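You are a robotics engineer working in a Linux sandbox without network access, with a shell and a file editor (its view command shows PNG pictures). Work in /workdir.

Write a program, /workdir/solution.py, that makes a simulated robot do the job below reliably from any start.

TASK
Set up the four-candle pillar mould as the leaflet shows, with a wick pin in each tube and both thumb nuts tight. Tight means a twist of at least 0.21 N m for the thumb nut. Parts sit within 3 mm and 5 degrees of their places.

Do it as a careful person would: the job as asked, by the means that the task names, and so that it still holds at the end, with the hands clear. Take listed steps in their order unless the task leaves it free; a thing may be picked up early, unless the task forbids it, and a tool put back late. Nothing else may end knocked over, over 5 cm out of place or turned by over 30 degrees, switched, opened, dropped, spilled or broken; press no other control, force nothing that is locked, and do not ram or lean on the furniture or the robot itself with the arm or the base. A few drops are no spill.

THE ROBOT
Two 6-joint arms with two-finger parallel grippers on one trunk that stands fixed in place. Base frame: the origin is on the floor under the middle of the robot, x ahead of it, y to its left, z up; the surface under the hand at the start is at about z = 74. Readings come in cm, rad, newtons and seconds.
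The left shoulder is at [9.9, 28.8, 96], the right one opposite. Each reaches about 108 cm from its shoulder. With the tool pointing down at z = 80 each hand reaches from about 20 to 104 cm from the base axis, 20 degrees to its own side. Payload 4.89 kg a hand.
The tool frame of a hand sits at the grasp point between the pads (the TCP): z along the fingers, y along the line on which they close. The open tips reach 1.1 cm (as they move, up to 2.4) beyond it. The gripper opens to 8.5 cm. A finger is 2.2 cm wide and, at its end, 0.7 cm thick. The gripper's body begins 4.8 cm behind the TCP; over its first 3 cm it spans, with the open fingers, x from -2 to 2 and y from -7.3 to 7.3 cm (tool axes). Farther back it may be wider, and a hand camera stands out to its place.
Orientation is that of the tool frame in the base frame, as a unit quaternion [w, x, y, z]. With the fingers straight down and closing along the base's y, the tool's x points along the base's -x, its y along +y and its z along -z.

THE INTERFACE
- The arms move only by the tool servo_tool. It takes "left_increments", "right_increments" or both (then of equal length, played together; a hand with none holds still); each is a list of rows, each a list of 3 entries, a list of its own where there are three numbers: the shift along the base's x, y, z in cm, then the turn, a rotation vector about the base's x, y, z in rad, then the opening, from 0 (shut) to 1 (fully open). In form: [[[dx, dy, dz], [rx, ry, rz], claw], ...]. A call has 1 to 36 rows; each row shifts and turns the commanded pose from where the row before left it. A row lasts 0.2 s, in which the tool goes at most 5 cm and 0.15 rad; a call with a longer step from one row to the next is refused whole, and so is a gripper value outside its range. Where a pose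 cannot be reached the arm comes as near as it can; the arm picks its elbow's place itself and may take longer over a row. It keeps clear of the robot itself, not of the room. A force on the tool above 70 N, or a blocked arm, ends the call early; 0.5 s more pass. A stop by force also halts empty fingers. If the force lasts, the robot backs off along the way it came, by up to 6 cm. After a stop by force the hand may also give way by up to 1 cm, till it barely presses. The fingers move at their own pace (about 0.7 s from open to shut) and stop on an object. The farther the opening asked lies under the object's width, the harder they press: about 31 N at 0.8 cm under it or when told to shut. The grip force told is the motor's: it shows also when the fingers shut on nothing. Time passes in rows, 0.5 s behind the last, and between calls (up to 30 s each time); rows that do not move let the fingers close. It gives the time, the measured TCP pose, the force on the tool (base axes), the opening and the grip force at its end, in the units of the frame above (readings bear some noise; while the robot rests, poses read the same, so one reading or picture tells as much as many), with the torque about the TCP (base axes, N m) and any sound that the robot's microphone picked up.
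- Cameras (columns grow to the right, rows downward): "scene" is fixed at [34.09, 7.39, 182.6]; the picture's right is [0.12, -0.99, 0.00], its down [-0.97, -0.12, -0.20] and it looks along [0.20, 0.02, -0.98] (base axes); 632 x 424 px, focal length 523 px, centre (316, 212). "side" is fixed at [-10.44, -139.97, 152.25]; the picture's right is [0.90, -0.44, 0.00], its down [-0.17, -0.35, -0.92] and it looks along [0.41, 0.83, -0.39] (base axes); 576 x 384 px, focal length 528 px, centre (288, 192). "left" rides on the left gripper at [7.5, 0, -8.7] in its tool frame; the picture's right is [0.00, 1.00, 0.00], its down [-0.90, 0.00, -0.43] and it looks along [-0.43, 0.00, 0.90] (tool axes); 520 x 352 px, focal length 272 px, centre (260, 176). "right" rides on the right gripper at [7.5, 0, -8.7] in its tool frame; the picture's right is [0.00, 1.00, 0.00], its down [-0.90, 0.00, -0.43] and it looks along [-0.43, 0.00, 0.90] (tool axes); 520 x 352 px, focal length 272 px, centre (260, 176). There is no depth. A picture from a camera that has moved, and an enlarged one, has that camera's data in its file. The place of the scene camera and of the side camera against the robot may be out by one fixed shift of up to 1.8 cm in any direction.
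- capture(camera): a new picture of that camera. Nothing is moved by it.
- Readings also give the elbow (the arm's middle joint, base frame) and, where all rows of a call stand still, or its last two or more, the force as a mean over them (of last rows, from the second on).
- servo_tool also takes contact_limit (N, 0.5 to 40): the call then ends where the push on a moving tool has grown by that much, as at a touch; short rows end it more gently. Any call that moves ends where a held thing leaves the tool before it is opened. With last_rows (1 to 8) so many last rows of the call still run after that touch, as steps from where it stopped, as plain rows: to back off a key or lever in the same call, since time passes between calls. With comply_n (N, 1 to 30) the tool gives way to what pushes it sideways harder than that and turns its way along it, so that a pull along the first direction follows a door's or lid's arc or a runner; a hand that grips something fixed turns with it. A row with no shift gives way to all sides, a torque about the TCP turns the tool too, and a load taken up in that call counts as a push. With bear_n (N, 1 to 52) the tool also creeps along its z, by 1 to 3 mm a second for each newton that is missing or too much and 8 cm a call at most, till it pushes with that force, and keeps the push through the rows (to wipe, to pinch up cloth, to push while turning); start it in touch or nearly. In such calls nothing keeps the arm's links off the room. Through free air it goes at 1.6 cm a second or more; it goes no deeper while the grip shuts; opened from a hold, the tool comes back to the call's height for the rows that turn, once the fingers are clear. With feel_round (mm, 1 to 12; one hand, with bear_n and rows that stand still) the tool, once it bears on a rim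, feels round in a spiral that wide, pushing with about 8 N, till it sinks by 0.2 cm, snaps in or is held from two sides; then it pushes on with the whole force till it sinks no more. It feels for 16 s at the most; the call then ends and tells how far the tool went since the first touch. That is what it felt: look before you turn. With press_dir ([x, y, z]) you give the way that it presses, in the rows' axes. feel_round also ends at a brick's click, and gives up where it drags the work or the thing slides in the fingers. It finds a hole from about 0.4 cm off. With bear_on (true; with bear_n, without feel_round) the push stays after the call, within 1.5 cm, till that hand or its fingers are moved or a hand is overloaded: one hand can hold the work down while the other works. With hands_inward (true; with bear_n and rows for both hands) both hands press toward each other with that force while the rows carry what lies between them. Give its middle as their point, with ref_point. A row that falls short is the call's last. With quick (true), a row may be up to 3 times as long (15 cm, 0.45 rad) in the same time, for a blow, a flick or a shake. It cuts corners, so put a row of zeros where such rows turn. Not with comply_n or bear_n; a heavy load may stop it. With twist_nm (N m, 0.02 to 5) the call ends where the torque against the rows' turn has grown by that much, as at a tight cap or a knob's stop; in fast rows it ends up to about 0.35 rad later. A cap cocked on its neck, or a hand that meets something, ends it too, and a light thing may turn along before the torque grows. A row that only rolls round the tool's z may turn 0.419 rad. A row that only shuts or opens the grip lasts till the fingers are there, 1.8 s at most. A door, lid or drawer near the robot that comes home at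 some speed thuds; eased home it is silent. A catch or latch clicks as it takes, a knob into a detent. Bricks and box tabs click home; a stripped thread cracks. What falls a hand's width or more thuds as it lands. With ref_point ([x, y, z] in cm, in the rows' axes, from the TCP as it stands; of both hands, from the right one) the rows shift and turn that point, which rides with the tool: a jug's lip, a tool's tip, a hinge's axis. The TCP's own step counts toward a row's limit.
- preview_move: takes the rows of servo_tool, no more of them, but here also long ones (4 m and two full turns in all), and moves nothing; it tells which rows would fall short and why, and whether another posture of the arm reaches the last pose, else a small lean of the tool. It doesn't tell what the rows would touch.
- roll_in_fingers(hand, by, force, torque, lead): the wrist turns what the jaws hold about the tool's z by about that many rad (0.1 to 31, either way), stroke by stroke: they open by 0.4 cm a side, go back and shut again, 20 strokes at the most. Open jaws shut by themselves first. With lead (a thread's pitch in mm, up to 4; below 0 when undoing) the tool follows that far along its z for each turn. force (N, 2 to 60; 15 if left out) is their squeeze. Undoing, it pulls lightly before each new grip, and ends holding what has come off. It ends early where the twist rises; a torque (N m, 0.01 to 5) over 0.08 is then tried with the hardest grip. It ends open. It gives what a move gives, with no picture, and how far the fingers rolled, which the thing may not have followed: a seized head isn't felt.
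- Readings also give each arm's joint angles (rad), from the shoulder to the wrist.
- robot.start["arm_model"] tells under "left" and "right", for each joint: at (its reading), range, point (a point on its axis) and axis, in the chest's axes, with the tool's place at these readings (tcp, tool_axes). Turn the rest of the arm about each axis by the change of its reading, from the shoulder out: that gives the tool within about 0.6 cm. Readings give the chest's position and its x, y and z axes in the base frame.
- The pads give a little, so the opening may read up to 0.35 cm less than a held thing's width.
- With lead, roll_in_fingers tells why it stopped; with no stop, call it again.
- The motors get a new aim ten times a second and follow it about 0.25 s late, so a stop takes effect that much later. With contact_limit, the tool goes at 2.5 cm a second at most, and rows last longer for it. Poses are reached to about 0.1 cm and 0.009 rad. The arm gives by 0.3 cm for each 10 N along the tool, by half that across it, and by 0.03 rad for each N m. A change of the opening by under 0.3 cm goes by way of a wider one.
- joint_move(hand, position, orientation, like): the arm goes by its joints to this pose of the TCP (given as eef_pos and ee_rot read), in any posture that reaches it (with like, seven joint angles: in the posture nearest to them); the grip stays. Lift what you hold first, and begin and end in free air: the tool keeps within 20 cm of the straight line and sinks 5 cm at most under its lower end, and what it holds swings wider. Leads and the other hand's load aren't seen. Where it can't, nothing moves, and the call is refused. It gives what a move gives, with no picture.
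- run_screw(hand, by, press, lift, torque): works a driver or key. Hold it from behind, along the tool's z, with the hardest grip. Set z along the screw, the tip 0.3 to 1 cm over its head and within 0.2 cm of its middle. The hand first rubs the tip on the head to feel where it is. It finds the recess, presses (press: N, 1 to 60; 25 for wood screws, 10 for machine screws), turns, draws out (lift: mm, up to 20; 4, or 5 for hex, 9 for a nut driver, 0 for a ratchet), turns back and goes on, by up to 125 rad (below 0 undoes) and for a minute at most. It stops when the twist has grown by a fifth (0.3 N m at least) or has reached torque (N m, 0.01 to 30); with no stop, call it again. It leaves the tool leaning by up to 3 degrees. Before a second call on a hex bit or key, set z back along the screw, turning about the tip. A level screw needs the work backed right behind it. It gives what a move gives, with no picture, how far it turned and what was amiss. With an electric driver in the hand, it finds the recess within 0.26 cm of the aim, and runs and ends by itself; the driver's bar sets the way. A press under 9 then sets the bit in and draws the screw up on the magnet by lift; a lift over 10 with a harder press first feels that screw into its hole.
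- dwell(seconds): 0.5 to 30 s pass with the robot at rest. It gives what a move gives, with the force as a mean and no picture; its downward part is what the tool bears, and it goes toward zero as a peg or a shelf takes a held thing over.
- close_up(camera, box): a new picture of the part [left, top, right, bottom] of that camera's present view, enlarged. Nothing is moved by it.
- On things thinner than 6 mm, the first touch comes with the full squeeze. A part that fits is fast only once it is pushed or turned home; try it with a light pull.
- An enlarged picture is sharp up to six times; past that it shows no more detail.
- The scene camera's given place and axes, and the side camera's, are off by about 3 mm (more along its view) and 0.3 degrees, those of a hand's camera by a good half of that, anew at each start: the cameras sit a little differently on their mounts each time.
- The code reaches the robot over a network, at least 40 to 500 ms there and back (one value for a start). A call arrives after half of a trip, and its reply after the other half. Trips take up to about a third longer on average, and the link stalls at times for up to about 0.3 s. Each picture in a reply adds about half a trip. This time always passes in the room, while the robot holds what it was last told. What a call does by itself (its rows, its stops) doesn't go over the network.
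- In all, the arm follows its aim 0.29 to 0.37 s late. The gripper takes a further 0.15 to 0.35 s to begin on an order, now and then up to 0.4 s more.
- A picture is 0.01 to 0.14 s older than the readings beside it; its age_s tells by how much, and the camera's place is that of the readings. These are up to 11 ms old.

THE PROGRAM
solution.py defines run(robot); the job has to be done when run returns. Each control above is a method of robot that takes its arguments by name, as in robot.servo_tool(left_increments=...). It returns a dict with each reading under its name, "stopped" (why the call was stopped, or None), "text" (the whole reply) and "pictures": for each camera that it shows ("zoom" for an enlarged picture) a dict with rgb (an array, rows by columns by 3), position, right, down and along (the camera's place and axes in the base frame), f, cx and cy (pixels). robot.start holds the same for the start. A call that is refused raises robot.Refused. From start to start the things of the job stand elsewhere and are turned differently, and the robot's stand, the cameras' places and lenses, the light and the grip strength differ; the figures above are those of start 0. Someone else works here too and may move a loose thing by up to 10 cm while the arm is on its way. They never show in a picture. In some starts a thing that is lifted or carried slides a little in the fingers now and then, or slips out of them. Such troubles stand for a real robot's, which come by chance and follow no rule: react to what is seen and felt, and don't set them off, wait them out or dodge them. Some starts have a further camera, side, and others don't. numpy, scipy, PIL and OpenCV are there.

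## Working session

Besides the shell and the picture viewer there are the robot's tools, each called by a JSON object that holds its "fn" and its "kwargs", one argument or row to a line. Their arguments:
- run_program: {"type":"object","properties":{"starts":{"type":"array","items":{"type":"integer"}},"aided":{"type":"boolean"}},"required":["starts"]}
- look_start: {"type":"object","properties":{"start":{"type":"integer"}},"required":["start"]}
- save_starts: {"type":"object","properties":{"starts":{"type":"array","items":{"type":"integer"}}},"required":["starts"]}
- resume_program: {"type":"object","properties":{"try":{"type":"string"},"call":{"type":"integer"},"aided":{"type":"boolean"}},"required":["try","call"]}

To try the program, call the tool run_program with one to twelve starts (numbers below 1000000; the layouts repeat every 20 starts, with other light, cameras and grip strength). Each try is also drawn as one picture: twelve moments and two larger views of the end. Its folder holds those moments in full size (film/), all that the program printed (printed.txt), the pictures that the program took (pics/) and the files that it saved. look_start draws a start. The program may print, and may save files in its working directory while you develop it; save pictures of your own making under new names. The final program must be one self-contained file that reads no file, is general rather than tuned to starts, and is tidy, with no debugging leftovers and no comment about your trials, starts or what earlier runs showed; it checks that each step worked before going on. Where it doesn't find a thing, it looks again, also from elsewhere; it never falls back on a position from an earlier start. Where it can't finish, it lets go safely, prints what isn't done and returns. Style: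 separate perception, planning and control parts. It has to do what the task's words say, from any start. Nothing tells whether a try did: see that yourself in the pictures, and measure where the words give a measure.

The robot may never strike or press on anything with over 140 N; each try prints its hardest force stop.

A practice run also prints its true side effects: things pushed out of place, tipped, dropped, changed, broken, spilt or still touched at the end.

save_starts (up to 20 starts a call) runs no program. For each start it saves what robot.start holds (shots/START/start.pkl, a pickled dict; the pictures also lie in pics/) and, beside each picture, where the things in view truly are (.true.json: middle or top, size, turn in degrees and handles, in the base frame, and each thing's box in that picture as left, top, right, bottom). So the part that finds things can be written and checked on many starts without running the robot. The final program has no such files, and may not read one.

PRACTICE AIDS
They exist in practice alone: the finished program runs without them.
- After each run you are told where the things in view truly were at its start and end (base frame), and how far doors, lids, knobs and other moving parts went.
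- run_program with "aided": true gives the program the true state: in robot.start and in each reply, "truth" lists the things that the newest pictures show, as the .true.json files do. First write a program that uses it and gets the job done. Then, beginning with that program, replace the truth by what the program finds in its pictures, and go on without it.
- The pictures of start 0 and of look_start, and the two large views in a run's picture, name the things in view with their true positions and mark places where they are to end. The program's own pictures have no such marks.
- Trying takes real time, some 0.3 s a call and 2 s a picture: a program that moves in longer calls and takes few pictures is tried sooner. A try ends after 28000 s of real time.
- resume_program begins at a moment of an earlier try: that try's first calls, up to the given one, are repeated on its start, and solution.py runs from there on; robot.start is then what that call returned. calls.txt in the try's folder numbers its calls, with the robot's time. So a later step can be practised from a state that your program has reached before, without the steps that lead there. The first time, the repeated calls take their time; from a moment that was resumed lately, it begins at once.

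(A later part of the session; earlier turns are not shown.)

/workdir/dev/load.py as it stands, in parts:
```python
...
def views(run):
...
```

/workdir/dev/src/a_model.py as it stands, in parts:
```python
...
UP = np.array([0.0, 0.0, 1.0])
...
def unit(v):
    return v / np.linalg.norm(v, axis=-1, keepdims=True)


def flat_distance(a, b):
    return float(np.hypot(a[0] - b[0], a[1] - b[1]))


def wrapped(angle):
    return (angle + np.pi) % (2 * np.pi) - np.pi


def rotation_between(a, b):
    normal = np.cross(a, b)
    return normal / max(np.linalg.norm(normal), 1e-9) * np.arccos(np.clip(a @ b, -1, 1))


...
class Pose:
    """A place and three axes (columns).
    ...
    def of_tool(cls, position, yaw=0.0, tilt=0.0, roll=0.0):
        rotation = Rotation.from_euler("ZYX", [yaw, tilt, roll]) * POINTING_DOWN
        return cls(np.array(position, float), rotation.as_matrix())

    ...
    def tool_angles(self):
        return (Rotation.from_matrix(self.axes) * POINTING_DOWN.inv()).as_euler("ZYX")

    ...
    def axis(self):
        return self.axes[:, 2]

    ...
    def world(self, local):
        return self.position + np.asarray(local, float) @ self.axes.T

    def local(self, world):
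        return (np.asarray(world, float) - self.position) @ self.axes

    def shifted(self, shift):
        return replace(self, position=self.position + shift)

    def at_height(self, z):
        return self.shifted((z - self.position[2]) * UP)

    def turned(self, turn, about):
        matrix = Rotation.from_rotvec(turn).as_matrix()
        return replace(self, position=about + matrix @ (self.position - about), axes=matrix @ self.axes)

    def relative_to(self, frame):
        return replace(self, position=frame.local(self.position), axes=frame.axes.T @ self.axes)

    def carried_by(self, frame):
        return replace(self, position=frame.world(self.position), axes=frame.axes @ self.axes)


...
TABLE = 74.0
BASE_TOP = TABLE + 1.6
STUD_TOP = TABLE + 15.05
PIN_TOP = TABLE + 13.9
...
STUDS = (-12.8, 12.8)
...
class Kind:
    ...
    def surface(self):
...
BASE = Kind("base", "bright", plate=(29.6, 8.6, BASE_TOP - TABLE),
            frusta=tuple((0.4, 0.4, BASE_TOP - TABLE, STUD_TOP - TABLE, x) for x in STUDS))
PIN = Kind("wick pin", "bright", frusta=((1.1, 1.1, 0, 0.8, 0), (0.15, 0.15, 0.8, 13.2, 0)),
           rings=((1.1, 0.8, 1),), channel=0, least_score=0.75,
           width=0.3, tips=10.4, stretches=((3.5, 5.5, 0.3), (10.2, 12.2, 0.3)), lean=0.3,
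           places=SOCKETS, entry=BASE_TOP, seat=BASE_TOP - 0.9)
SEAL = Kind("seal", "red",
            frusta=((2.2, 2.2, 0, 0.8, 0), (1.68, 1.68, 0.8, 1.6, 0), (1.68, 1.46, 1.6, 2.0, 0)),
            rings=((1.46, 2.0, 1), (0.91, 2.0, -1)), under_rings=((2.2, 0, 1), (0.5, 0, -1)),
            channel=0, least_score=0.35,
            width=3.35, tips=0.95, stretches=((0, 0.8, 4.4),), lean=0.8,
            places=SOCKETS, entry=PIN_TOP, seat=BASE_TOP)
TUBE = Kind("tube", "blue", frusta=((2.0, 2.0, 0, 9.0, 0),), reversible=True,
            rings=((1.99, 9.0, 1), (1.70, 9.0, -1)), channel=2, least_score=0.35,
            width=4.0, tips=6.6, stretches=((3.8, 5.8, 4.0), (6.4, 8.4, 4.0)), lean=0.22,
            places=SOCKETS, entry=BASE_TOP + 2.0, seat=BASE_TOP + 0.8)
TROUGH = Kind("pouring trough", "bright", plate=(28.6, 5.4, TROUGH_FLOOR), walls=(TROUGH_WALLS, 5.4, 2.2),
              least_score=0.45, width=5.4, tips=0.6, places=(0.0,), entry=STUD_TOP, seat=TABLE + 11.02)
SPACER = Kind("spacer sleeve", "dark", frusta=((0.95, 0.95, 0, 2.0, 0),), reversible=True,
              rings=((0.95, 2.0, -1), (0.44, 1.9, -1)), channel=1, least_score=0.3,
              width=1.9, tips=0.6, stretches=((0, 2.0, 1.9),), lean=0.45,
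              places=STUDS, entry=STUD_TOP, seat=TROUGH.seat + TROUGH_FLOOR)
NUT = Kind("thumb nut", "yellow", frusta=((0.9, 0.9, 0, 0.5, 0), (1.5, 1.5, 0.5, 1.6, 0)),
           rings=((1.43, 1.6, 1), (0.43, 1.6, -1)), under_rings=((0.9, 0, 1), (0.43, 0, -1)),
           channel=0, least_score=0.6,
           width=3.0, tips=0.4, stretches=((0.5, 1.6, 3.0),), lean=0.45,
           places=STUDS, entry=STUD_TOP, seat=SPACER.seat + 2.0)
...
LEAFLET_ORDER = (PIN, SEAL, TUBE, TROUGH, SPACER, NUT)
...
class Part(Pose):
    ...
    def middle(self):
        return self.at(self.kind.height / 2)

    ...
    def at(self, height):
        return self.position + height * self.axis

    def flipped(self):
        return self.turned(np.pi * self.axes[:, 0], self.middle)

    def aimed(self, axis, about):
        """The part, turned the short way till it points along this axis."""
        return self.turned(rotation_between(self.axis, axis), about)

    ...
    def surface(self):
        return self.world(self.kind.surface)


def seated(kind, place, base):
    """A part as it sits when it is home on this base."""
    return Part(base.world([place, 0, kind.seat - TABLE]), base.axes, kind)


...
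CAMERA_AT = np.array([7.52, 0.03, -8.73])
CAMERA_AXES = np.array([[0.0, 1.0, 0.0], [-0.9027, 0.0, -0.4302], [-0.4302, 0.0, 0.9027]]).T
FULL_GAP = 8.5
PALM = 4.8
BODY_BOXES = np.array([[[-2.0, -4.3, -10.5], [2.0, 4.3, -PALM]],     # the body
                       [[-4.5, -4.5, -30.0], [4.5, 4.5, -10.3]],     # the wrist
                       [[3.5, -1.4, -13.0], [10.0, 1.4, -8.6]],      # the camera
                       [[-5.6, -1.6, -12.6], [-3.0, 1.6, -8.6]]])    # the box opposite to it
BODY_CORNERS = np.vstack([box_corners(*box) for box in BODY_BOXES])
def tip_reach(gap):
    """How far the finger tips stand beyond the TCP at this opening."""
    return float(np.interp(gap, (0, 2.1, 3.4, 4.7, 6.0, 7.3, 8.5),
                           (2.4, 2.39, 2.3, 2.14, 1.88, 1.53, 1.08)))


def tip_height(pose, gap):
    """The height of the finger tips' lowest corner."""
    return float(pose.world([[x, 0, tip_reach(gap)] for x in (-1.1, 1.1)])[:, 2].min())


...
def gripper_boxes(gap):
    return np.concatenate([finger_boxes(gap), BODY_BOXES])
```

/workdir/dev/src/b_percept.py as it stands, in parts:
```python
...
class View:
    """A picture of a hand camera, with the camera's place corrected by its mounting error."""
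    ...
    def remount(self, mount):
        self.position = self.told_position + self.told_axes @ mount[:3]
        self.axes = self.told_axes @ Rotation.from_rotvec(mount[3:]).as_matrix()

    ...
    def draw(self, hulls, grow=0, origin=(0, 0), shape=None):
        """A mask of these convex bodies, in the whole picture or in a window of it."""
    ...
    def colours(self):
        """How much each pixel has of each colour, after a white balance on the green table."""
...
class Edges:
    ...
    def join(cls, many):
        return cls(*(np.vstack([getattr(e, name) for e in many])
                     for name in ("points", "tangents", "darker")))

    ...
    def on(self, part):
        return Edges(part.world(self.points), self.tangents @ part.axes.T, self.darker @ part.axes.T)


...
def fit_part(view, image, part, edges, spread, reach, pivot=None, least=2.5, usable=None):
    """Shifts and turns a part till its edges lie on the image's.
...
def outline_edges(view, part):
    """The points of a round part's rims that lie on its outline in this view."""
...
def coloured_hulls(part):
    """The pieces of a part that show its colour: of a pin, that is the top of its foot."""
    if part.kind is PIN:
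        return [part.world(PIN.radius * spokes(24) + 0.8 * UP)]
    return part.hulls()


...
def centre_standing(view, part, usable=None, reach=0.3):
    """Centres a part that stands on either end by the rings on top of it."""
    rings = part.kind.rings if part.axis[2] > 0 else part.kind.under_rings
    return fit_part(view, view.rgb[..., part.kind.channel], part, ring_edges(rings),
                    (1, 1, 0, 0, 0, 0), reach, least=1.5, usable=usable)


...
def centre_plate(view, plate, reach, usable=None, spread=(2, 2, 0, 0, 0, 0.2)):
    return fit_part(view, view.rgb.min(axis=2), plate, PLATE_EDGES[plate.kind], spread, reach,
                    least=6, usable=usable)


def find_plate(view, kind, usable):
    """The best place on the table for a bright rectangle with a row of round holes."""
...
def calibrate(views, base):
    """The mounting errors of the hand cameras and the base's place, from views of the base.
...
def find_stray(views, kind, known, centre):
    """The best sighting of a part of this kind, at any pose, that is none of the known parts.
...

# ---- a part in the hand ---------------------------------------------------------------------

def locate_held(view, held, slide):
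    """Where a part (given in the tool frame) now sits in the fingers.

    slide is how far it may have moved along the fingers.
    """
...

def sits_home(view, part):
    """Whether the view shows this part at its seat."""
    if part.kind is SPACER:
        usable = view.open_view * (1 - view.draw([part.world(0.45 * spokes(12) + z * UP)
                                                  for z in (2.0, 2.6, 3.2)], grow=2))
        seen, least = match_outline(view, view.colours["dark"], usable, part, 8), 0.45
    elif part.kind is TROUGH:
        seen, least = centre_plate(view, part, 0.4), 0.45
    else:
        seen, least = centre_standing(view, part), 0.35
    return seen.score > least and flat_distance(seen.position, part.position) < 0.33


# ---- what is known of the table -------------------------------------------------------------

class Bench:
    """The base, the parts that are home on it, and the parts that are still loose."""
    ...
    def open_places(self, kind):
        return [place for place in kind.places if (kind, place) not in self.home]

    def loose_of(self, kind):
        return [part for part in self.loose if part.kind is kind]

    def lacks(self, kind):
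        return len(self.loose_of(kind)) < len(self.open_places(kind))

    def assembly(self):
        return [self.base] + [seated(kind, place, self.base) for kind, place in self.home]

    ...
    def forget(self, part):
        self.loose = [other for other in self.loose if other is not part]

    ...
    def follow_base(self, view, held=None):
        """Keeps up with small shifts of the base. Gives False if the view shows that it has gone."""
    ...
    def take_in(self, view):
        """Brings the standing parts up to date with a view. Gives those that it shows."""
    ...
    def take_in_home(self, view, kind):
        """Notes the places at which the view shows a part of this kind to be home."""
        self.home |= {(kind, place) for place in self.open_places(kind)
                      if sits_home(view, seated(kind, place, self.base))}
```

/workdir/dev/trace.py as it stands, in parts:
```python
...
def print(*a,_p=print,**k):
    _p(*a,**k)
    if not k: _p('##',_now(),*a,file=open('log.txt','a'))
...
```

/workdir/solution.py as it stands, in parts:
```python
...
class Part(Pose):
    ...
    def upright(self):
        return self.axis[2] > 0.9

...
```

View /workdir/dev/m.png

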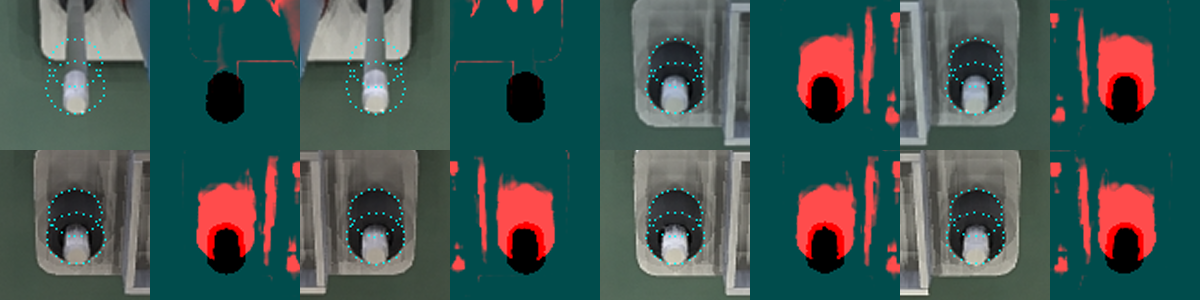

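```bash
cd /workdir/dev; python3 - <<'E'
s=open('src/b_percept.py').read()
a=s.index("def sits_home"); b=s.index("# ---- what is known of the table")
s=s[:a]+'''# ---- a part at its seat ---------------------------------------------------------------------

def colour_share(view, part):
    inside = view.draw(coloured_hulls(part)) * view.open_view
    return float((inside * view.colours[part.kind.colour]).sum() / max(inside.sum(), 20))


def sits_home(view, part):
    """Whether the view shows this part at its seat: its colour, and its edges where they belong."""
    if part.kind is SPACER:
        seen = fit_part(view, -view.rgb.mean(axis=2), part, outline_edges(view, part),
                        (1, 1, 0, 0, 0, 0), 0.3, least=3)
    elif part.kind is TROUGH:
        seen = centre_plate(view, part, 0.4)
    else:
        seen = centre_standing(view, part)
    return (seen.score > 0.35 and flat_distance(seen.position, part.position) < 0.33
            and colour_share(view, part) > 0.4)


'''+s[b:]
open('src/b_percept.py','w').write(s)
E
cat > tmp.py <<'E'
from load import *
import collections
R=collections.defaultdict(list)
for run in sorted(glob.glob('../runs/01[345]*')):
    for n,v in views(run).items():
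        if v.label not in('inspect','regroup','search'): continue
        b=v.bench; kind=[k for k in LEAFLET_ORDER if b.open_places(k)]
        if not kind: continue
        kind=kind[0]
        for pl in kind.places:
            t=seated(kind,pl,b.base); here=v.label=='inspect' and flat_distance(t.position,v.tool.position)<1.5
            exp=here or (kind,pl) in b.home
            if exp and not here: continue
            R[kind.name,exp].append((round(colour_share(v,t),2),int(sits_home(v,t))))
            if kind is SPACER:
                s=fit_part(v,-v.rgb.mean(axis=2),t,outline_edges(v,t),(1,1,0,0,0,0),0.3,least=3); print(exp,'%.2f'%s.score,s.position-t.position)
for k in R: print(k,sorted(R[k],reverse=not k[1])[:9])
E
python3 tmp.py
```

```text
True 0.00 [0. 0. 0.]
False 0.00 [0. 0. 0.]
True 0.00 [0. 0. 0.]
True 0.66 [0.06  0.016 0.   ]
False 0.00 [0. 0. 0.]
True 0.67 [0.051 0.037 0.   ]
True 0.72 [-0.008 -0.025  0.   ]
False 0.00 [0. 0. 0.]
True 0.64 [-0.004  0.018  0.   ]
True 0.71 [ 0.011 -0.025  0.   ]
False 0.00 [0. 0. 0.]
True 0.77 [0.018 0.068 0.   ]
('wick pin', True) [(0.93, 1), (0.94, 1), (0.95, 1), (0.95, 1), (0.95, 1), (0.96, 1), (0.96, 1), (0.96, 1), (0.96, 1)]
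('wick pin', False) [(0.99, 1), (0.38, 0), (0.36, 0), (0.36, 0), (0.33, 0), (0.32, 0), (0.31, 0), (0.29, 0), (0.28, 0)]
('seal', True) [(0.84, 1), (0.85, 1), (0.85, 1), (0.85, 1), (0.85, 1), (0.85, 1), (0.86, 1), (0.87, 1), (0.87, 1)]
('seal', False) [(0.0, 0), (0.0, 0), (0.0, 0), (0.0, 0), (0.0, 0), (0.0, 0), (0.0, 0), (0.0, 0), (0.0, 0)]
('tube', True) [(0.58, 1), (0.59, 1), (0.6, 1), (0.6, 1), (0.61, 1), (0.61, 1), (0.61, 1), (0.62, 1), (0.63, 1)]
('tube', False) [(0.0, 0), (0.0, 0), (0.0, 0), (0.0, 0), (0.0, 0), (0.0, 0), (0.0, 0), (0.0, 0), (0.0, 0)]
('pouring trough', False) [(0.01, 0), (0.01, 0)]
('spacer sleeve', True) [(0.01, 0), (0.02, 0), (0.73, 1), (0.73, 1), (0.74, 1), (0.74, 1), (0.74, 1), (0.74, 1)]
('spacer sleeve', False) [(0.0, 0), (0.0, 0), (0.0, 0), (0.0, 0)]
('thumb nut', False) [(0.0, 0), (0.0, 0), (0.0, 0), (0.0, 0), (0.0, 0), (0.0, 0), (0.0, 0), (0.0, 0), (0.0, 0)]
('thumb nut', True) [(0.0, 0), (0.0, 0), (0.16, 0), (0.18, 0), (0.81, 1), (0.81, 1), (0.82, 1)]
('pouring trough', True) [(0.59, 1), (0.59, 1), (0.6, 1)]
```

```bash
cd /workdir/dev; python3 - <<'E'
s=open('src/b_percept.py').read()
s=s.replace("and colour_share(view, part) > 0.4)","and colour_share(view, part) > (0.65 if part.kind is PIN else 0.3))")
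open('src/b_percept.py','w').write(s)
E
cat > src/c_plan.py <<'E'


# =============================================================================================
# Planning
# =============================================================================================

SAFE_LEVEL = STUD_TOP + 1.9
ARM_LENGTH, ARM_OFFSET, WRIST_LENGTH, TOOL_LENGTH, HOUSING = 83.7, 13.4, 10.0, 24.2, 6.5
YAWS = np.radians(np.arange(-120, 121, 15))
TILTS = np.radians(np.arange(-60, 61, 7.5))


# ---- reach and paths ------------------------------------------------------------------------

def spare_reach(shoulder, pose):
    """By how much the arm falls short of being stretched out at this pose."""
    wrist = pose.position - TOOL_LENGTH * pose.axis - shoulder
    out = np.sqrt(max(wrist[:2] @ wrist[:2] - ARM_OFFSET ** 2, 0))
    lean = np.arctan2(pose.axis[:2] @ unit(wrist[:2]), -pose.axis[2])
    return ARM_LENGTH - np.hypot(out - WRIST_LENGTH * np.cos(lean),
                                 wrist[2] - WRIST_LENGTH * np.sin(lean))


def within_reach(shoulder, pose, spare=1.5):
    """The pose, drawn toward the shoulder as far as the arm needs."""
    for _ in range(3):
        lack = max(spare - spare_reach(shoulder, pose), 0)
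        pose = pose.shifted(lack * unit((shoulder - pose.position) * [1, 1, 0]))
    return pose


def viewpoint(target, distance, yaw=0.0, tilt=0.0, off_axis=0.15):
    """The pose from which the camera has the target in the part of its view above the fingers."""
    pose = Pose.of_tool(np.zeros(3), yaw, tilt)
    sight = CAMERA_AXES @ [0, -np.sin(off_axis), np.cos(off_axis)]
    return pose.shifted(target - pose.world(CAMERA_AT + distance * sight))


def aloft(pose, held=None):
    """The pose straight above or below, at which the hand and its load pass over everything."""
    lowest = tip_height(pose, 0) - 0.3
    if held:
        lowest = min(lowest, held.carried_by(pose).lowest)
    return pose.shifted((SAFE_LEVEL - lowest) * UP)


def beside(pose, base, coming_from):
    """A stop next to the base, so that a part passes over no more of the mould than it has to."""
    back = unit(np.cross(base.axes[:, 0], UP) * np.sign(base.axes[1, 0]))
    return pose.shifted((9 if (coming_from - base.position) @ back > 5 else -15) * back)


def poses_between(start, goal, shares, winding=0.0):
    """Poses on the straight way; winding is the whole turns in the start's yaw."""
    angles = start.tool_angles + [winding, 0, 0]
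    return [Pose.of_tool(start.position + s * (goal.position - start.position),
                         *(angles + s * (goal.tool_angles - angles))) for s in shares]


def rows_through(poses, opening):
    return [[(b.position - a.position).tolist(),
             Rotation.from_matrix(b.axes @ a.axes.T).as_rotvec().tolist(), opening]
            for a, b in zip(poses, poses[1:])]


def path_rows(start, goal, opening, stride, winding=0.0):
    """Rows along a straight line, starting and ending gently."""
    turn = np.abs(goal.tool_angles - start.tool_angles - [winding, 0, 0]).sum()
    steps = max(np.linalg.norm(goal.position - start.position) / stride, turn / 0.14)
    ease = [0.3, 0.7] if steps > 1.5 else [0.5] if steps > 0.4 else []
    weights = ease + [1.0] * int(np.ceil(max(steps - 2 * sum(ease), 0 if ease else 1))) + ease[::-1]
    shares = np.r_[0, np.cumsum(weights)] / sum(weights)
    return rows_through(poses_between(start, goal, shares, winding), opening)


# ---- room round the hand --------------------------------------------------------------------

def clearance(pose, boxes, obstacles):
    """The least distance from the obstacles to these boxes of the gripper."""
    near = pose.local(obstacles[np.linalg.norm(obstacles[:, :2] - pose.position[:2], axis=1) < 24])
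    outside = np.maximum(boxes[:, None, 0] - near, near - boxes[:, None, 1])
    distance = np.linalg.norm(np.maximum(outside, 0), axis=2) + np.minimum(outside.max(axis=2), 0)
    return float(distance.min(initial=10))


def clears_table(pose):
    return pose.world(BODY_CORNERS)[:, 2].min() > TABLE + 2.2


def wrist_housings(shoulder, pose):
    """The middles of the three housings between the gripper and the forearm."""
    first = pose.position - TOOL_LENGTH * pose.axis
    outward, radial = np.sign(shoulder[1]), (first - shoulder) * [1, 1, 0]
    swing = np.arcsin(min(ARM_OFFSET / np.linalg.norm(radial), 1))
    ahead = Rotation.from_rotvec(outward * swing * UP).apply(unit(radial))
    lean = np.arctan2(pose.axis @ ahead, -pose.axis[2])
    second = first - WRIST_LENGTH * (np.cos(lean) * ahead + np.sin(lean) * UP)
    return np.array([first, second, second + 12.7 * outward * np.cross(UP, ahead)])


def arm_room(shoulder, pose, base, obstacles):
    """How much room a leaning hand leaves: in the arm's reach, and round its wrist.

    The leaflet leans back from behind the parts, and a wall stands left of the table.
    """
    housings = wrist_housings(shoulder, pose)
    x, y, z = (housings - base.position).T
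    apart = np.linalg.norm(housings[:, None] - obstacles, axis=2).min()
    free = min(apart, z.min(), ((z - x + 19) / np.sqrt(2)).min(), 72 - y.max()) - HOUSING - 1
    return min(free, spare_reach(shoulder, pose) - 1, spare_reach(shoulder, aloft(pose)) - 1)


# ---- taking a part --------------------------------------------------------------------------

@dataclass
class Grasp:
    part: Part
    pose: Pose
    width: float
    gap: float
    room: float
    merit: float = 0.0


def yaws_along(heading):
    """The yaws within the wrist's range at which the jaws close across this direction."""
    return [yaw for yaw in (wrapped(heading), wrapped(heading + np.pi)) if abs(yaw) < 2.1]


def plan_grasp(part, obstacles):
    """The way to take a standing part from above that leaves the most room round the gripper."""
    kind = part.kind
    centre = part.at(kind.tips + tip_reach(kind.width))
    grasps = []
    for yaw, margin in product(yaws_along(part.heading) if kind is TROUGH else YAWS[1:-1], (1.8, 0.9)):
        pose, gap = Pose.of_tool(centre, yaw), kind.width + margin
        room = clearance(pose, gripper_boxes(gap), obstacles)
        grasps.append(Grasp(part, pose, kind.width, gap, room,
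                            min(room, 1.2) + 0.4 * margin - 0.1 * abs(yaw)))
    return max(grasps, key=lambda grasp: grasp.merit)


def stray_poses(part):
    """Poses at which the pads have a fair bite of a fallen part, each with its width and that bite."""
    floor = part.lowest + 0.2
    yaws = YAWS if abs(part.axis[2]) > 0.96 else yaws_along(np.arctan2(part.axis[1], part.axis[0]))
    for (low, high, width), yaw, tilt, depth in product(part.kind.stretches, yaws, TILTS, (0.85, 0.35)):
        pose = Pose.of_tool(np.zeros(3), yaw, tilt)
        pose = pose.shifted(part.at((low + high) / 2) - pose.world((tip_reach(width) - depth) * UP))
        pose = pose.shifted(max(floor - tip_height(pose, width), 0) * UP)
        x, _, z = pose.local([part.at(height) for height in np.linspace(low, high, 11)]).T
        bite = (high - low) * np.mean((np.abs(x) < 1.0) & (z < tip_reach(width) - 0.15))
        if bite > 0.4 and clears_table(pose) and clearance(pose, BODY_BOXES, part.surface()) > 0.5:
            yield pose, width, min(bite, 1.2) + 0.6 * depth


def plan_rescues(part, bench, shoulders):
    """Ways to take a fallen part, with the hand for each; first those that get it most upright."""
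    obstacles = bench.obstacles(part)
    obstacles = obstacles[obstacles[:, 2] > part.lowest + 0.25]
    ways = [part, part.flipped()] if part.kind.reversible else [part]
    options, slants = [], {}
    for way in (way for way in ways if len(ways) == 1 or way.axis[2] > -0.5):
        for pose, width, hold in stray_poses(way):
            held, tilt = in_fingers(way, pose), pose.tool_angles[1]
            key = (round(held.slant, 2), *np.round(held.position, 1), np.sign(held.axis[0]))
            if key not in slants:
                slants[key] = min([slant for slant, _ in resting_tilts(held, width)] + [np.pi])
            arm_rooms = {side: arm_room(shoulder, pose, bench.base, obstacles)
                         for side, shoulder in shoulders.items()}
            for margin in (2.4, 1.0):
                room = clearance(pose, gripper_boxes(width + margin), obstacles)
                for side, other in arm_rooms.items():
                    least = min(room, other)
                    merit = (2 * min(least, 0.8) - 20 * (least < 0.1) - 2 * max(slants[key], 0.1) + hold
                             + 0.3 * margin - 0.5 * tilt ** 2 - 0.1 * abs(pose.tool_angles[0])
                             + 0.02 * min(other, 10))
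                    options.append((side, Grasp(way, pose, width, width + margin, least, merit)))
    return sorted(options, key=lambda option: -option[1].merit)


def in_fingers(part, pose):
    """A part in the tool frame once the jaws have shut: they centre it and turn it along the pads."""
    held = part.relative_to(pose)
    if part.kind is TROUGH:
        held = held.turned(-wrapped(2 * held.heading) / 2 * UP, held.position)
    gripped = held.at((1.5 * UP - held.position) @ held.axis)
    return held.aimed(unit(held.axis * [1, 0, 1]), gripped).shifted([0, -gripped[1], 0])


def in_the_way(grasp, bench):
    """The loose part that leaves this grasp no room, if there is one."""
    others = [part for part in bench.loose if flat_distance(part.middle, grasp.part.middle) > 0.1]
    rooms = [clearance(grasp.pose, gripper_boxes(grasp.gap), part.surface()) for part in others]
    return others[int(np.argmin(rooms))] if min(rooms, default=1) < 0.1 else None


# ---- setting a part down on the table -------------------------------------------------------

def touching_table(held, gap, spot, yaw, tilt):
    """The pose at which the held part, or else a finger tip, meets the table at this spot."""
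    pose = Pose.of_tool(np.zeros(3), yaw, tilt)
    part = held.carried_by(pose)
    return pose.shifted(np.r_[spot[:2] - part.middle[:2], TABLE - min(part.lowest, tip_height(pose, gap))])


def resting_tilts(held, gap):
    """The tilts at which a held part can be let go on its end or its side, with its slant at each."""
    options = []
    for tilt in TILTS:
        pose = touching_table(held, gap, np.zeros(3), 0, tilt)
        slant = held.carried_by(pose).slant
        if clears_table(pose) and abs(wrapped(4 * slant)) / 4 <= held.kind.lean:
            options.append((slant, tilt))
    return sorted(options)


def plan_set_down(held, gap, bench, shoulder, here):
    """Poses at which to leave the held part in the open, near the base and to this spot; best first."""
    obstacles = bench.obstacles()
    footprints = cKDTree(obstacles[:, :2])
    spots = bench.base.position + [[x, y, 0] for x in range(-17, 15, 2) for y in range(-34, 35, 2)]
    spots = sorted(spots, key=lambda spot: 0.04 * flat_distance(spot, here)
                   - min(footprints.query(spot[:2])[0], 9))[:90:3]
    options = []
    for (slant, tilt), spot, yaw in product(resting_tilts(held, gap)[:2], spots, YAWS[::2]):
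        pose = touching_table(held, gap, spot, yaw, tilt)
        space = footprints.query(held.carried_by(pose).surface()[:, :2])[0].min()
        room = min(arm_room(shoulder, pose, bench.base, obstacles), space - 1)
        if room > 0:
            room = min(room, clearance(pose, gripper_boxes(gap + 1.3), obstacles))
            options.append((2 * min(room, 2) + 0.5 * min(space, 7) - 6 * slant - 0.1 * abs(yaw)
                            - 0.04 * flat_distance(spot, here), room, pose))
    return [pose for _, room, pose in sorted(options, key=lambda option: -option[0]) if room > 0.3]


# ---- putting a part home --------------------------------------------------------------------

def plan_setting(held, target, yaw):
    """The pose of the TCP, near this yaw, that brings a held part onto its target."""
    pose = Pose.of_tool(np.zeros(3), yaw)
    pose = pose.turned(rotation_between(held.carried_by(pose).axis, UP), pose.position)
    if held.kind is TROUGH:
        error = wrapped(2 * (target.heading - held.carried_by(pose).heading)) / 2
        pose = pose.turned(error * UP, pose.position)
    return pose.shifted(target.position - held.carried_by(pose).position)


def setting_yaw(kind, target, base, present_yaw):
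    """The jaws close across the base, clear of the studs, with the camera toward the nearer end.

    A pin is so thin that the camera can stay toward the robot, where it sees the whole base.
    A nut is set on with the wrist wound back, ready to turn it.
    """
    if kind is PIN:
        across = min(yaws_along(base.heading + np.pi / 2), key=abs)
        return across + 0.08 * (target.position - base.position)[1]
    if kind is NUT:
        return 1.3
    if kind is TROUGH:
        return min(yaws_along(base.heading), key=lambda yaw: abs(yaw - present_yaw))
    outward = target.position - base.position
    return max(yaws_along(base.heading), key=lambda yaw: Pose.of_tool(UP, yaw).axes[:, 0] @ outward)


@dataclass
class Move:
    side: str
    grasp: Grasp
    place: float
    spare: float
    merit: float


def choose_move(bench, parts, shoulders, active):
    """Which hand takes which of these parts where: the place that is hardest to serve comes first.

    If the move's spare reach is below zero, no hand reaches both the part and the place.
    """
    kind = parts[0].kind
    grasps = [plan_grasp(part, bench.obstacles(part)) for part in parts]

    def best_for(place):
        target = seated(kind, place, bench.base)
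        moves = []
        for grasp, (side, shoulder) in product(grasps, shoulders.items()):
            held = in_fingers(grasp.part, grasp.pose)
            above = aloft(plan_setting(held, target, grasp.pose.tool_angles[0]), held)
            to_part = spare_reach(shoulder, grasp.pose) - 0.7
            spare = min(to_part, spare_reach(shoulder, above) - 0.7, 7)
            merit = (spare + 3 * min(grasp.room, 1) + 2 * grasp.part.score + (side == active)
                     - 20 * (spare < 0) - 40 * (to_part < 0) - 10 * (grasp.room < 0.1))
            moves.append(Move(side, grasp, place, spare, merit))
        return max(moves, key=lambda move: move.merit)

    return min(map(best_for, bench.open_places(kind)), key=lambda move: move.spare)
E
cat > src/d_control.py <<'E'


# =============================================================================================
# Control
# =============================================================================================

STILL = [0.0, 0.0, 0.0]
TOUCH = 4.0
THREAD_PITCH_MM = 1.25
SNUG, TIGHT = 0.1, 0.33


class Setback(Exception):
    """A step didn't work; it can be begun again."""


class Impasse(Exception):
    """The job can't go on."""


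class Arm:
    """One arm with its gripper and camera."""

    def __init__(self, robot, side):
        self.robot, self.side = robot, side
        self.reading = robot.start
        self.opening = min(self.gap / FULL_GAP, 1.0)
        self.mount = np.zeros(6)
        self.held = None
        self.shoulder = np.add(robot.start["chest position"], robot.start["arm_model"][side]["point"][0])

    @property
    def pose(self):
        w, x, y, z = self.reading[f"{self.side}_ee_rot"]
        return Pose(np.array(self.reading[f"{self.side}_eef_pos"], float),
                    Rotation.from_quat([x, y, z, w]).as_matrix())

    @property
    def winding(self):
        """The whole turns of the wrist that the pose's yaw doesn't tell."""
        joints = self.reading[f"{self.side}_joint angles"]
        return 2 * np.pi * round((joints[0] - joints[-1] - self.pose.tool_angles[0]) / (2 * np.pi))

    @property
    def gap(self):
        return float(self.reading[f"{self.side}_finger_gap"])

    @property
    def load(self):
        """The held part where it now is."""
        return self.held.carried_by(self.pose)

    def grips(self, kind):
        return self.gap > max(kind.width - 0.5, 0.12)

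    def look(self):
        picture = self.robot.capture(camera=self.side)["pictures"][self.side]
        return View(picture, self.gap, self.mount)

    def can_reach(self, goal):
        """Whether the arm gets to the pose above this one, and down to it."""
        poses = poses_between(self.pose, aloft(goal, self.held), np.linspace(0, 1, 4), self.winding)
        rows = rows_through(poses + [goal], self.opening)
        return "every row is in reach" in self.robot.preview_move(**{f"{self.side}_increments": rows})

    def servo(self, rows, **options):
        self.reading = self.robot.servo_tool(**{f"{self.side}_increments": rows}, **options)
        stopped = self.reading["stopped"] or ""
        if self.held and "left the tool" in stopped:
            self.reading = self.robot.dwell(seconds=1.0)
        if self.held and not self.grips(self.held.kind):
            name, self.held = self.held.kind.name, None
            raise Setback(f"the {name} slipped out of the fingers")
        if self.held and "left the tool" in stopped:
            raise Setback(f"the {self.held.kind.name} slid in the fingers")
        return bool(stopped)

    def play(self, rows, **options):
        """Runs the rows and comes to rest. Tells whether something stopped them."""
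        rows = rows + [[STILL, STILL, self.opening]] * 2
        return any(self.servo(rows[first:first + 36], **options) for first in range(0, len(rows), 36))

    def move(self, goal, gap=None, stride=4.5, **options):
        if gap is not None:
            self.opening = min(gap / FULL_GAP, 1.0)
        return self.play(path_rows(self.pose, goal, self.opening, stride, self.winding), **options)

    def travel(self, goal, gap=None):
        """Rises above everything, if it isn't there yet, and goes to a pose up there."""
        above = aloft(self.pose, self.held)
        low = above.position[2] > self.pose.position[2] + 0.6
        if (low and self.move(within_reach(self.shoulder, above, 0.7), stride=3.0)
                or self.move(within_reach(self.shoulder, goal, 0.7), gap)):
            raise Setback("the arm was stopped on its way")

    def feel_to(self, goal, stride=0.45, force=TOUCH):
        """Goes slowly, ready to stop at a touch. Tells whether it touched."""
        return self.move(goal, stride=stride, contact_limit=force)

    def settle(self, goal, tolerance, slant=0.015):
        """Closes in on a pose nearby by small corrections."""
        for _ in range(5):
            pose = self.pose
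            point = self.held.position if self.held else np.zeros(3)
            miss = goal.world(point) - pose.world(point)
            turn = Rotation.from_matrix(goal.axes @ pose.axes.T).as_rotvec()
            if np.linalg.norm(turn) < slant:
                if np.hypot(*miss[:2]) < tolerance and abs(miss[2]) < 0.2:
                    return
                turn = np.zeros(3)
            gain = 1.0 if np.linalg.norm(miss) > 0.4 else 0.7
            if self.feel_to(pose.turned(gain * turn, pose.world(point)).shifted(gain * miss)):
                return

    def feel_round(self):
        """Bears lightly on a rim and feels round till the held part sinks."""
        self.servo([[STILL, STILL, self.opening]] * 2, bear_n=5, feel_round=4)

    def spin(self, angle):
        """Turns the held part about its own axis while bearing lightly on it."""
        count = int(np.ceil(angle / 0.14))
        self.play([[STILL, (self.pose.axis * angle / count).tolist(), self.opening]] * count,
                  bear_n=4, ref_point=(self.load.position - self.pose.position).tolist())

    def roll(self, angle, torque):
        """Runs a nut along its thread. Gives the angle rolled, and whether the torque was reached."""
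        rolled = 0.0
        for _ in range(4):
            self.reading = self.robot.roll_in_fingers(hand=self.side, by=angle - rolled, torque=torque,
                                                      lead=np.sign(angle) * THREAD_PITCH_MM)
            self.opening = self.gap / FULL_GAP
            rolled += np.sign(angle) * abs(self.reading["fingers rolled"])
            stopped = self.reading["stopped"] or ""
            if "nothing" in stopped:
                raise Setback("the thumb nut left the fingers")
            if stopped or abs(rolled) > abs(angle) - 1:
                break
        return abs(rolled), "torque asked for" in stopped

    def set_jaws(self, gap):
        self.opening = min(gap / FULL_GAP, 1.0)
        self.servo([[STILL, STILL, self.opening]])

    def release(self):
        self.held = None
        self.set_jaws(self.gap + 1.3)
E
cat > src/e_job.py <<'E'


class Job:
    """The steps of the leaflet, each of them checked."""

    def __init__(self, robot):
        self.robot = robot
        self.arms = {side: Arm(robot, side) for side in ("right", "left")}
        self.shoulders = {side: arm.shoulder for side, arm in self.arms.items()}
        self.arm = self.arms["right"]
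        self.bench = None
        self.focus = None
        self.tight = False

    # ---- taking turns and looking round -----------------------------------------------------

    def park(self, arm):
        outward = 1 if arm.side == "left" else -1
        y = np.clip(self.bench.base.position[1] + 44 * outward, -50, 45)
        arm.travel(Pose.of_tool([40, y, 112]), FULL_GAP)

    def use(self, side):
        if self.arm.side != side:
            self.park(self.arm)
            self.arm = self.arms[side]

    def use_hand_for(self, poses, spare):
        """Changes hands if the one at work has too little reach to spare and the other has more."""
        self.use(max(self.arms, key=lambda side: 0.1 * (side == self.arm.side) + min(
            [spare] + [spare_reach(self.shoulders[side], pose) for pose in poses])))

    def look_from(self, pose):
        arm = self.arm
        pose = pose.at_height(max(pose.position[2], aloft(pose, arm.held).position[2]))
        arm.travel(within_reach(arm.shoulder, pose, 3.0), None if arm.held else FULL_GAP)
        return arm.look()

    def first_look(self):
        """Finds the base with the right hand's camera."""
        views = (self.look_from(viewpoint(np.array([x, y, TABLE]), 47, 0, 0.1, 0.25))
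                 for x, y in ((66, -10), (76, -25), (58, -20), (76, -5)))
        start = View(self.robot.start["pictures"]["right"], self.arm.gap)
        for view in chain([start], views):
            base = find_plate(view, BASE, view.open_view)
            if base.score > 0.6:
                return base
        raise Impasse("the base is nowhere to be seen")

    def survey(self):
        """Both cameras look at the base from several sides, to learn their mounts, and at the parts."""
        self.bench = bench = Bench(self.first_look())
        self.park(self.arms["left"])
        of_base, of_table = {}, {}
        for side, outward in (("right", -1), ("left", 1)):
            self.use(side)
            centre = bench.base.at(BASE_TOP - TABLE)
            of_table[side] = [self.look_from(viewpoint(centre + [-8, 33 * outward, 0], 47, 0, 0.1, 0.25))]
            of_base[side] = [self.look_from(viewpoint(centre + [-2, 5 * outward, 0], 46, 0, 0.1, 0.2))]
            of_base[side] += [self.look_from(viewpoint(centre, distance, yaw * outward, tilt))
                              for yaw, tilt, distance in ((1.4, 0.15, 36), (0, 0, 28), (-1.4, 0.15, 36))]
        mounts, bench.base, _ = calibrate(of_base, bench.base)
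        for side, mount in mounts.items():
            self.arms[side].mount = mount
            for view in of_table[side] + of_base[side][:2]:
                view.remount(mount)
                bench.take_in(view)
        self.focus = bench.base.position

    def look_at_base(self):
        """Looks at the base from above, and seeks it anew if it isn't where it was."""
        bench = self.bench
        for distance, yaw in ((38, 0), (48, 0.8), (48, -0.8)):
            view = self.look_from(viewpoint(bench.base.position, distance, yaw, 0, 0.22))
            if bench.follow_base(view, self.arm.held):
                return view
            before, bench.base = bench.base, find_plate(view, BASE, view.open_view)
            if abs(wrapped(bench.base.heading - before.heading)) > np.pi / 2:
                bench.base = bench.base.turned(np.pi * UP, bench.base.position)
            if flat_distance(bench.base.position, before.position) < 15 and bench.follow_base(view, self.arm.held):
                return view
            bench.base = before
        raise Impasse("the base is nowhere to be seen")

    def check_base(self, view):
        """Tells whether the base is where it was; if not, it is found again."""
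        unmoved = self.bench.follow_base(view, self.arm.held)
        if not unmoved:
            self.look_at_base()
        return unmoved

    def look_round(self, spot, kind, closer=False):
        """Looks at a spot from three sides for a part of this kind, standing or fallen."""
        bench, views = self.bench, []
        target = np.r_[spot[:2], max(spot[2], TABLE + 1.5)]
        poses = [viewpoint(target, 32, yaw, -0.2) for yaw in (0, 2.0, -2.0)]
        self.use_hand_for(poses, 3)
        for pose in poses:
            views.append(self.look_from(pose))
            bench.take_in(views[-1])
            if kind is not NUT:
                bench.take_in_home(views[-1], kind)
            if not bench.lacks(kind):
                return
        while kind is not TROUGH and bench.lacks(kind):
            part = find_stray(views, kind, bench.assembly() + bench.loose, target)
            if part is None:
                return
            if not closer and np.linalg.norm(part.middle - target) > 8:
                return self.look_round(part.middle, kind, closer=True)
            bench.loose.append(part)

    def search(self, kind):
        """Looks for the missing parts of a kind: where something went wrong, then all over the table."""
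        bench = self.bench
        view = self.look_at_base()
        bench.take_in(view)
        if kind is not NUT:
            bench.take_in_home(view, kind)
        spots = [np.r_[self.focus[:2], TABLE]]
        for grid in (product((-12, 8), (-45, -15, 15, 45)), product((-16, 2, 16), (-55, -28, 0, 28, 55))):
            spots += sorted((bench.base.position + [x, y, 0] for x, y in grid),
                            key=lambda spot: flat_distance(spot, self.focus))
        for spot in spots:
            if not bench.lacks(kind):
                return
            self.look_round(spot, kind)
        if bench.lacks(kind):
            raise Impasse(f"a {kind.name} is nowhere to be found")

    # ---- taking a part and setting it aside -------------------------------------------------

    def take(self, grasp):
        """Goes down round a part, ready to stop at a touch, and shuts the fingers on it."""
        arm, kind = self.arm, grasp.part.kind
        arm.travel(aloft(grasp.pose), grasp.gap)
        if arm.feel_to(grasp.pose.shifted(0.1 * UP)):
            if arm.pose.position[2] > grasp.pose.position[2] + 0.35:
                raise Setback(f"the fingers met something on their way to the {kind.name}")
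            arm.move(arm.pose.shifted(0.2 * UP))
        else:
            arm.settle(grasp.pose, 0.15)
        arm.set_jaws(0)
        if not arm.grips(kind) or arm.gap > grasp.width + 0.4:
            arm.set_jaws(grasp.gap)
            raise Setback(f"the fingers missed the {kind.name}")
        arm.held = in_fingers(grasp.part, arm.pose)

    def pick(self, grasp):
        """Takes a standing part, after a close look at it."""
        arm, bench, part, kind = self.arm, self.bench, grasp.part, grasp.part.kind
        if not part.stray:
            arm.travel(aloft(grasp.pose), FULL_GAP)
            seen = [other for other in bench.take_in(arm.look())
                    if other.kind is kind and flat_distance(other.middle, part.middle) < 1.8]
            bench.forget(part)
            if not seen:
                raise Setback(f"the {kind.name} isn't where it was")
            part = seen[0]
        bench.forget(part)
        self.take(plan_grasp(part, bench.obstacles()))
        if kind in SEEN_IN_HAND and locate_held(arm.look(), arm.held, 0.05).score < 0.25:
            arm.release()
            raise Setback(f"the {kind.name} sits wrongly in the fingers")

    def draw_out(self, height):
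        """Lifts the held part, but lets it go if it is stuck."""
        arm, name = self.arm, self.arm.held.kind.name
        if arm.feel_to(arm.pose.shifted(height * UP), force=12):
            arm.release()
            raise Setback(f"the {name} is stuck")

    def set_down(self):
        """Leaves the held part in the open, as upright as the grip allows."""
        arm, name = self.arm, self.arm.held.kind.name
        arm.travel(aloft(arm.pose, arm.held))
        poses = plan_set_down(arm.held, arm.gap, self.bench, arm.shoulder, arm.pose.position)
        pose = next(filter(arm.can_reach, poses[:30]), None)
        if pose is None:
            raise Impasse(f"there is no room to set the {name} down")
        arm.travel(aloft(pose, arm.held))
        if arm.feel_to(pose.shifted(0.8 * UP)) and arm.pose.position[2] > pose.position[2] + 1.5:
            self.bench.take_in(self.look_from(aloft(arm.pose, arm.held)))
            raise Setback(f"the {name} met something on its way to the table")
        arm.feel_to(pose.shifted(-0.8 * UP), 0.15, 3)
        self.focus = arm.load.middle
        arm.release()
        self.bench.take_in(self.look_from(viewpoint(np.r_[self.focus[:2], TABLE], 32)))

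    def move_aside(self, part):
        """Takes a part as it stands or lies and sets it down in the open."""
        bench = self.bench
        if part.stands_on_table:
            grasp = plan_grasp(part, bench.obstacles(part))
            self.use_hand_for([grasp.pose], 20)
            self.pick(grasp)
        else:
            options = plan_rescues(part, bench, self.shoulders)
            bench.forget(part)
            if not options:
                raise Setback(f"the fingers can't get at the {part.kind.name}")
            side, grasp = options[0]
            blocker = in_the_way(grasp, bench)
            if blocker and blocker.stands_on_table:
                return self.move_aside(blocker)
            self.use(side)
            self.arm.travel(aloft(Pose.of_tool(self.arm.pose.position)))
            grasps = [grasp for hand, grasp in options if hand == side and grasp.room > -0.3][:30]
            grasp = next((grasp for grasp in grasps if self.arm.can_reach(grasp.pose)), None)
            if grasp is None:
                raise Setback(f"the fingers can't get at the {part.kind.name}")
            self.take(grasp)
            self.draw_out(2.5)
        self.set_down()

    # ---- putting a part home ----------------------------------------------------------------

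    def check_hold(self, view):
        """Takes note if the part has slid in the fingers. A pin is so long that any slant counts."""
        arm = self.arm
        if arm.held.kind in SEEN_IN_HAND:
            seen = locate_held(view, arm.held, 0.05)
            if seen.score > 0.4 and (seen.kind is PIN or np.linalg.norm(seen.middle - arm.held.middle) > 0.35):
                arm.held = seen

    def lower(self, pose_at):
        """Lowers the held part from just over its place. Tells whether it went home."""
        arm, kind = self.arm, self.arm.held.kind
        end = pose_at(kind.seat - 0.3)
        end = end.at_height(max(end.position[2], PIN_TOP - PALM + 0.7))
        legs = [(pose_at(kind.entry - 0.7), 0.15), (end.shifted(UP), 0.3), (end, 0.15)]
        touched = any(arm.feel_to(goal, stride, 3) for goal, stride in legs
                      if goal.position[2] < arm.pose.position[2] - 0.1)
        if kind is NUT:
            return touched and self.start_thread()
        if touched and arm.load.position[2] > kind.seat + 0.3:
            if kind.entry == STUD_TOP:
                arm.feel_round()
            elif arm.load.position[2] < kind.entry - 0.45:
                arm.feel_to(arm.pose.at_height(end.position[2]), 0.12, 12)
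        return not touched or arm.load.position[2] < kind.seat + 0.4

    def start_thread(self):
        """Turns the held nut onto its stud. Tells whether a light pull then finds it fast."""
        arm = self.arm
        if arm.load.position[2] > NUT.entry - 0.3:
            arm.feel_round()
        arm.spin(3.0)
        return arm.feel_to(arm.pose.shifted(0.5 * UP), 0.1, 3)

    def insert(self, place):
        """Brings the held part to its place, starting over where it catches."""
        arm, bench, kind = self.arm, self.bench, self.arm.held.kind
        yaw = setting_yaw(kind, seated(kind, place, bench.base), bench.base, arm.pose.tool_angles[0])
        for nudge in ((0, 0), (0, 0), (0.12, 0.08), (-0.12, -0.08)):
            def pose_at(z):
                target = seated(kind, place, bench.base).at_height(z).shifted(np.r_[nudge, 0])
                return plan_setting(arm.held, target, yaw)

            arm.travel(beside(aloft(pose_at(kind.entry), arm.held), bench.base, arm.pose.position))
            view = arm.look()
            self.check_hold(view)
            self.check_base(view)
            arm.travel(aloft(pose_at(kind.entry), arm.held))
            if not arm.feel_to(pose_at(kind.entry + 0.7)):
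                if not self.check_base(arm.look()):
                    continue
                arm.settle(pose_at(kind.entry + 0.6), 0.15 if kind is SEAL else 0.07,
                           0.005 if kind is TROUGH else 0.015)
                if self.lower(pose_at):
                    return
            self.draw_out(max(kind.entry - arm.load.position[2], 0) + 0.7)
        raise Setback(f"the {kind.name} won't go home")

    def inspect(self, kind, place):
        """Looks at a place from above. Tells whether a part of this kind is home there."""
        bench = self.bench
        for yaw in (0, 0.9):
            view = self.look_from(aloft(Pose.of_tool(seated(kind, place, bench.base).position, yaw)))
            if self.check_base(view) and sits_home(view, seated(kind, place, bench.base)):
                bench.home.add((kind, place))
                bench.take_in(view)
                return True
        return False

    def fit(self, move):
        kind = move.grasp.part.kind
        self.use(move.side)
        self.pick(move.grasp)
        self.insert(move.place)
        if kind is NUT:
            self.arm.held = None
            self.arm.roll(25, SNUG)
            self.bench.home.add((kind, move.place))
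        else:
            self.arm.release()
            if not self.inspect(kind, move.place):
                raise Setback(f"the {kind.name} isn't seen at its place")

    def advance(self, kind):
        """Makes the next move toward having all parts of a kind home."""
        bench = self.bench
        if self.arm.held:
            return self.set_down()
        if bench.lacks(kind):
            self.search(kind)
        if not bench.open_places(kind):
            return None
        strays = [part for part in bench.loose_of(kind) if part.stray]
        if strays and not strays[0].stands_on_table:
            return self.move_aside(strays[0])
        move = choose_move(bench, strays[:1] or bench.loose_of(kind), self.shoulders, self.arm.side)
        blocker = in_the_way(move.grasp, bench)
        if blocker or move.spare < 0:
            return self.move_aside(blocker or move.grasp.part)
        return self.fit(move)

    # ---- tightening -------------------------------------------------------------------------

    def reach_for_nut(self, place):
        """Sets the open fingers round a nut that is on its thread."""
        def pose():
            return Pose.of_tool(seated(NUT, place, self.bench.base).at(0.6 + tip_reach(NUT.width)))

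        self.use_hand_for([aloft(pose())], 2)
        self.check_base(self.look_from(aloft(pose())))
        self.arm.travel(aloft(pose()), NUT.width + 1.6)
        if self.arm.feel_to(pose()):
            raise Setback("the fingers met something on their way to a thumb nut")
        self.arm.settle(pose(), 0.07)

    def run_nut(self, place, torque):
        """Turns a nut on till it takes this torque. Gives the angle that it needed."""
        self.reach_for_nut(place)
        rolled, reached = self.arm.roll(30, torque)
        if not reached:
            raise Setback("a thumb nut didn't come tight")
        return rolled

    def tighten(self):
        """Tightens the nuts by turns: one that is run down alone tips the trough over the outer tube."""
        first, second = sorted(STUDS, key=lambda place: flat_distance(
            seated(NUT, place, self.bench.base).position, self.arm.pose.position))
        if self.run_nut(first, SNUG) > 1:
            self.arm.roll(-2.5, TIGHT)
        for visit, place in enumerate((second, first) * 4):
            if self.run_nut(place, TIGHT) < 0.5 and visit >= 2:
                break
        for kind, place in ((NUT, second), (NUT, first), (TROUGH, 0.0)):
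            if not self.inspect(kind, place):
                raise Setback(f"the {kind.name} isn't seen at its seat")
        self.tight = True

    # ---- the whole job ----------------------------------------------------------------------

    def persist(self, step, done, tries):
        """Repeats a step till its aim is reached, starting afresh after each setback."""
        for _ in range(tries):
            if done():
                return
            try:
                step()
            except (Setback, self.robot.Refused) as setback:
                print(f"Trying again: {setback}.")
                self.focus = self.arm.pose.position
        if not done():
            raise Impasse("too many steps went wrong")

    def work(self):
        self.persist(self.survey, lambda: self.focus is not None, 3)
        for kind in LEAFLET_ORDER:
            self.persist(lambda: self.advance(kind), lambda: not self.bench.open_places(kind),
                         len(kind.places) + 14)
        self.persist(self.tighten, lambda: self.tight, 3)

    def leave(self):
        """Sets down what is still in the hand, and draws the hand back."""
        for step in (lambda: self.arm.held and self.set_down(), lambda: self.bench and self.park(self.arm)):
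            try:
                step()
            except (Setback, Impasse, self.robot.Refused) as trouble:
                print(f"While leaving off: {trouble}.")

    def not_done(self):
        counts = {kind: len(self.bench.open_places(kind) if self.bench else kind.places)
                  for kind in LEAFLET_ORDER}
        return ([f"{count} x {kind.name}" for kind, count in counts.items() if count]
                + ([] if self.tight else ["tightening the thumb nuts"]))


def run(robot):
    job = Job(robot)
    try:
        job.work()
    except Impasse as impasse:
        print(f"Stopping: {impasse}. Not done: {', '.join(job.not_done())}.")
    job.leave()
E
python3 - <<'E'
s=open('/workdir/dev/src/b_percept.py').read()
s=s.replace('''# ---- a part in the hand ---------------------------------------------------------------------

''','''# ---- a part in the hand ---------------------------------------------------------------------

SEEN_IN_HAND = (PIN, SEAL, TUBE, TROUGH)


''')
open('/workdir/dev/src/b_percept.py','w').write(s)
E
cat > tmp.py <<'E'
from load import *
run='../runs/015_start3'; V=views(run); ks=[n for n in sorted(V) if V[n].label=='_views']
kinds=[PIN,SEAL,SEAL,TUBE,TUBE,SPACER,NUT,SPACER,NUT]
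print(open(run+'/log.txt').read().count('DROP'),[l[:40] for l in open(run+'/log.txt') if l.startswith('DROP')],ks)
E
python3 tmp.py
```

```text
8 ['DROP seal [63.96 21.01 77.40] [98 219.1]', 'DROP seal [66.48 -7.66 74.00] [114 253.8', 'DROP tube [52.71 -36.29 82.94] [129 288.', 'DROP tube [66.48 -2.45 74.00] [145 326.4', 'DROP spacer sleeve [69.25 -32.80 77.10] ', 'DROP thumb nut [62.66 -43.13 76.74] [178', 'DROP spacer sleeve [66.48 -3.11 74.00] [', 'DROP thumb nut [66.48 -8.68 74.00] [210 '] [100, 102, 104, 116, 118, 120, 131, 133, 135, 147, 149, 151, 163, 165, 167, 180, 182, 184, 196, 198, 200, 212, 214, 216]
```

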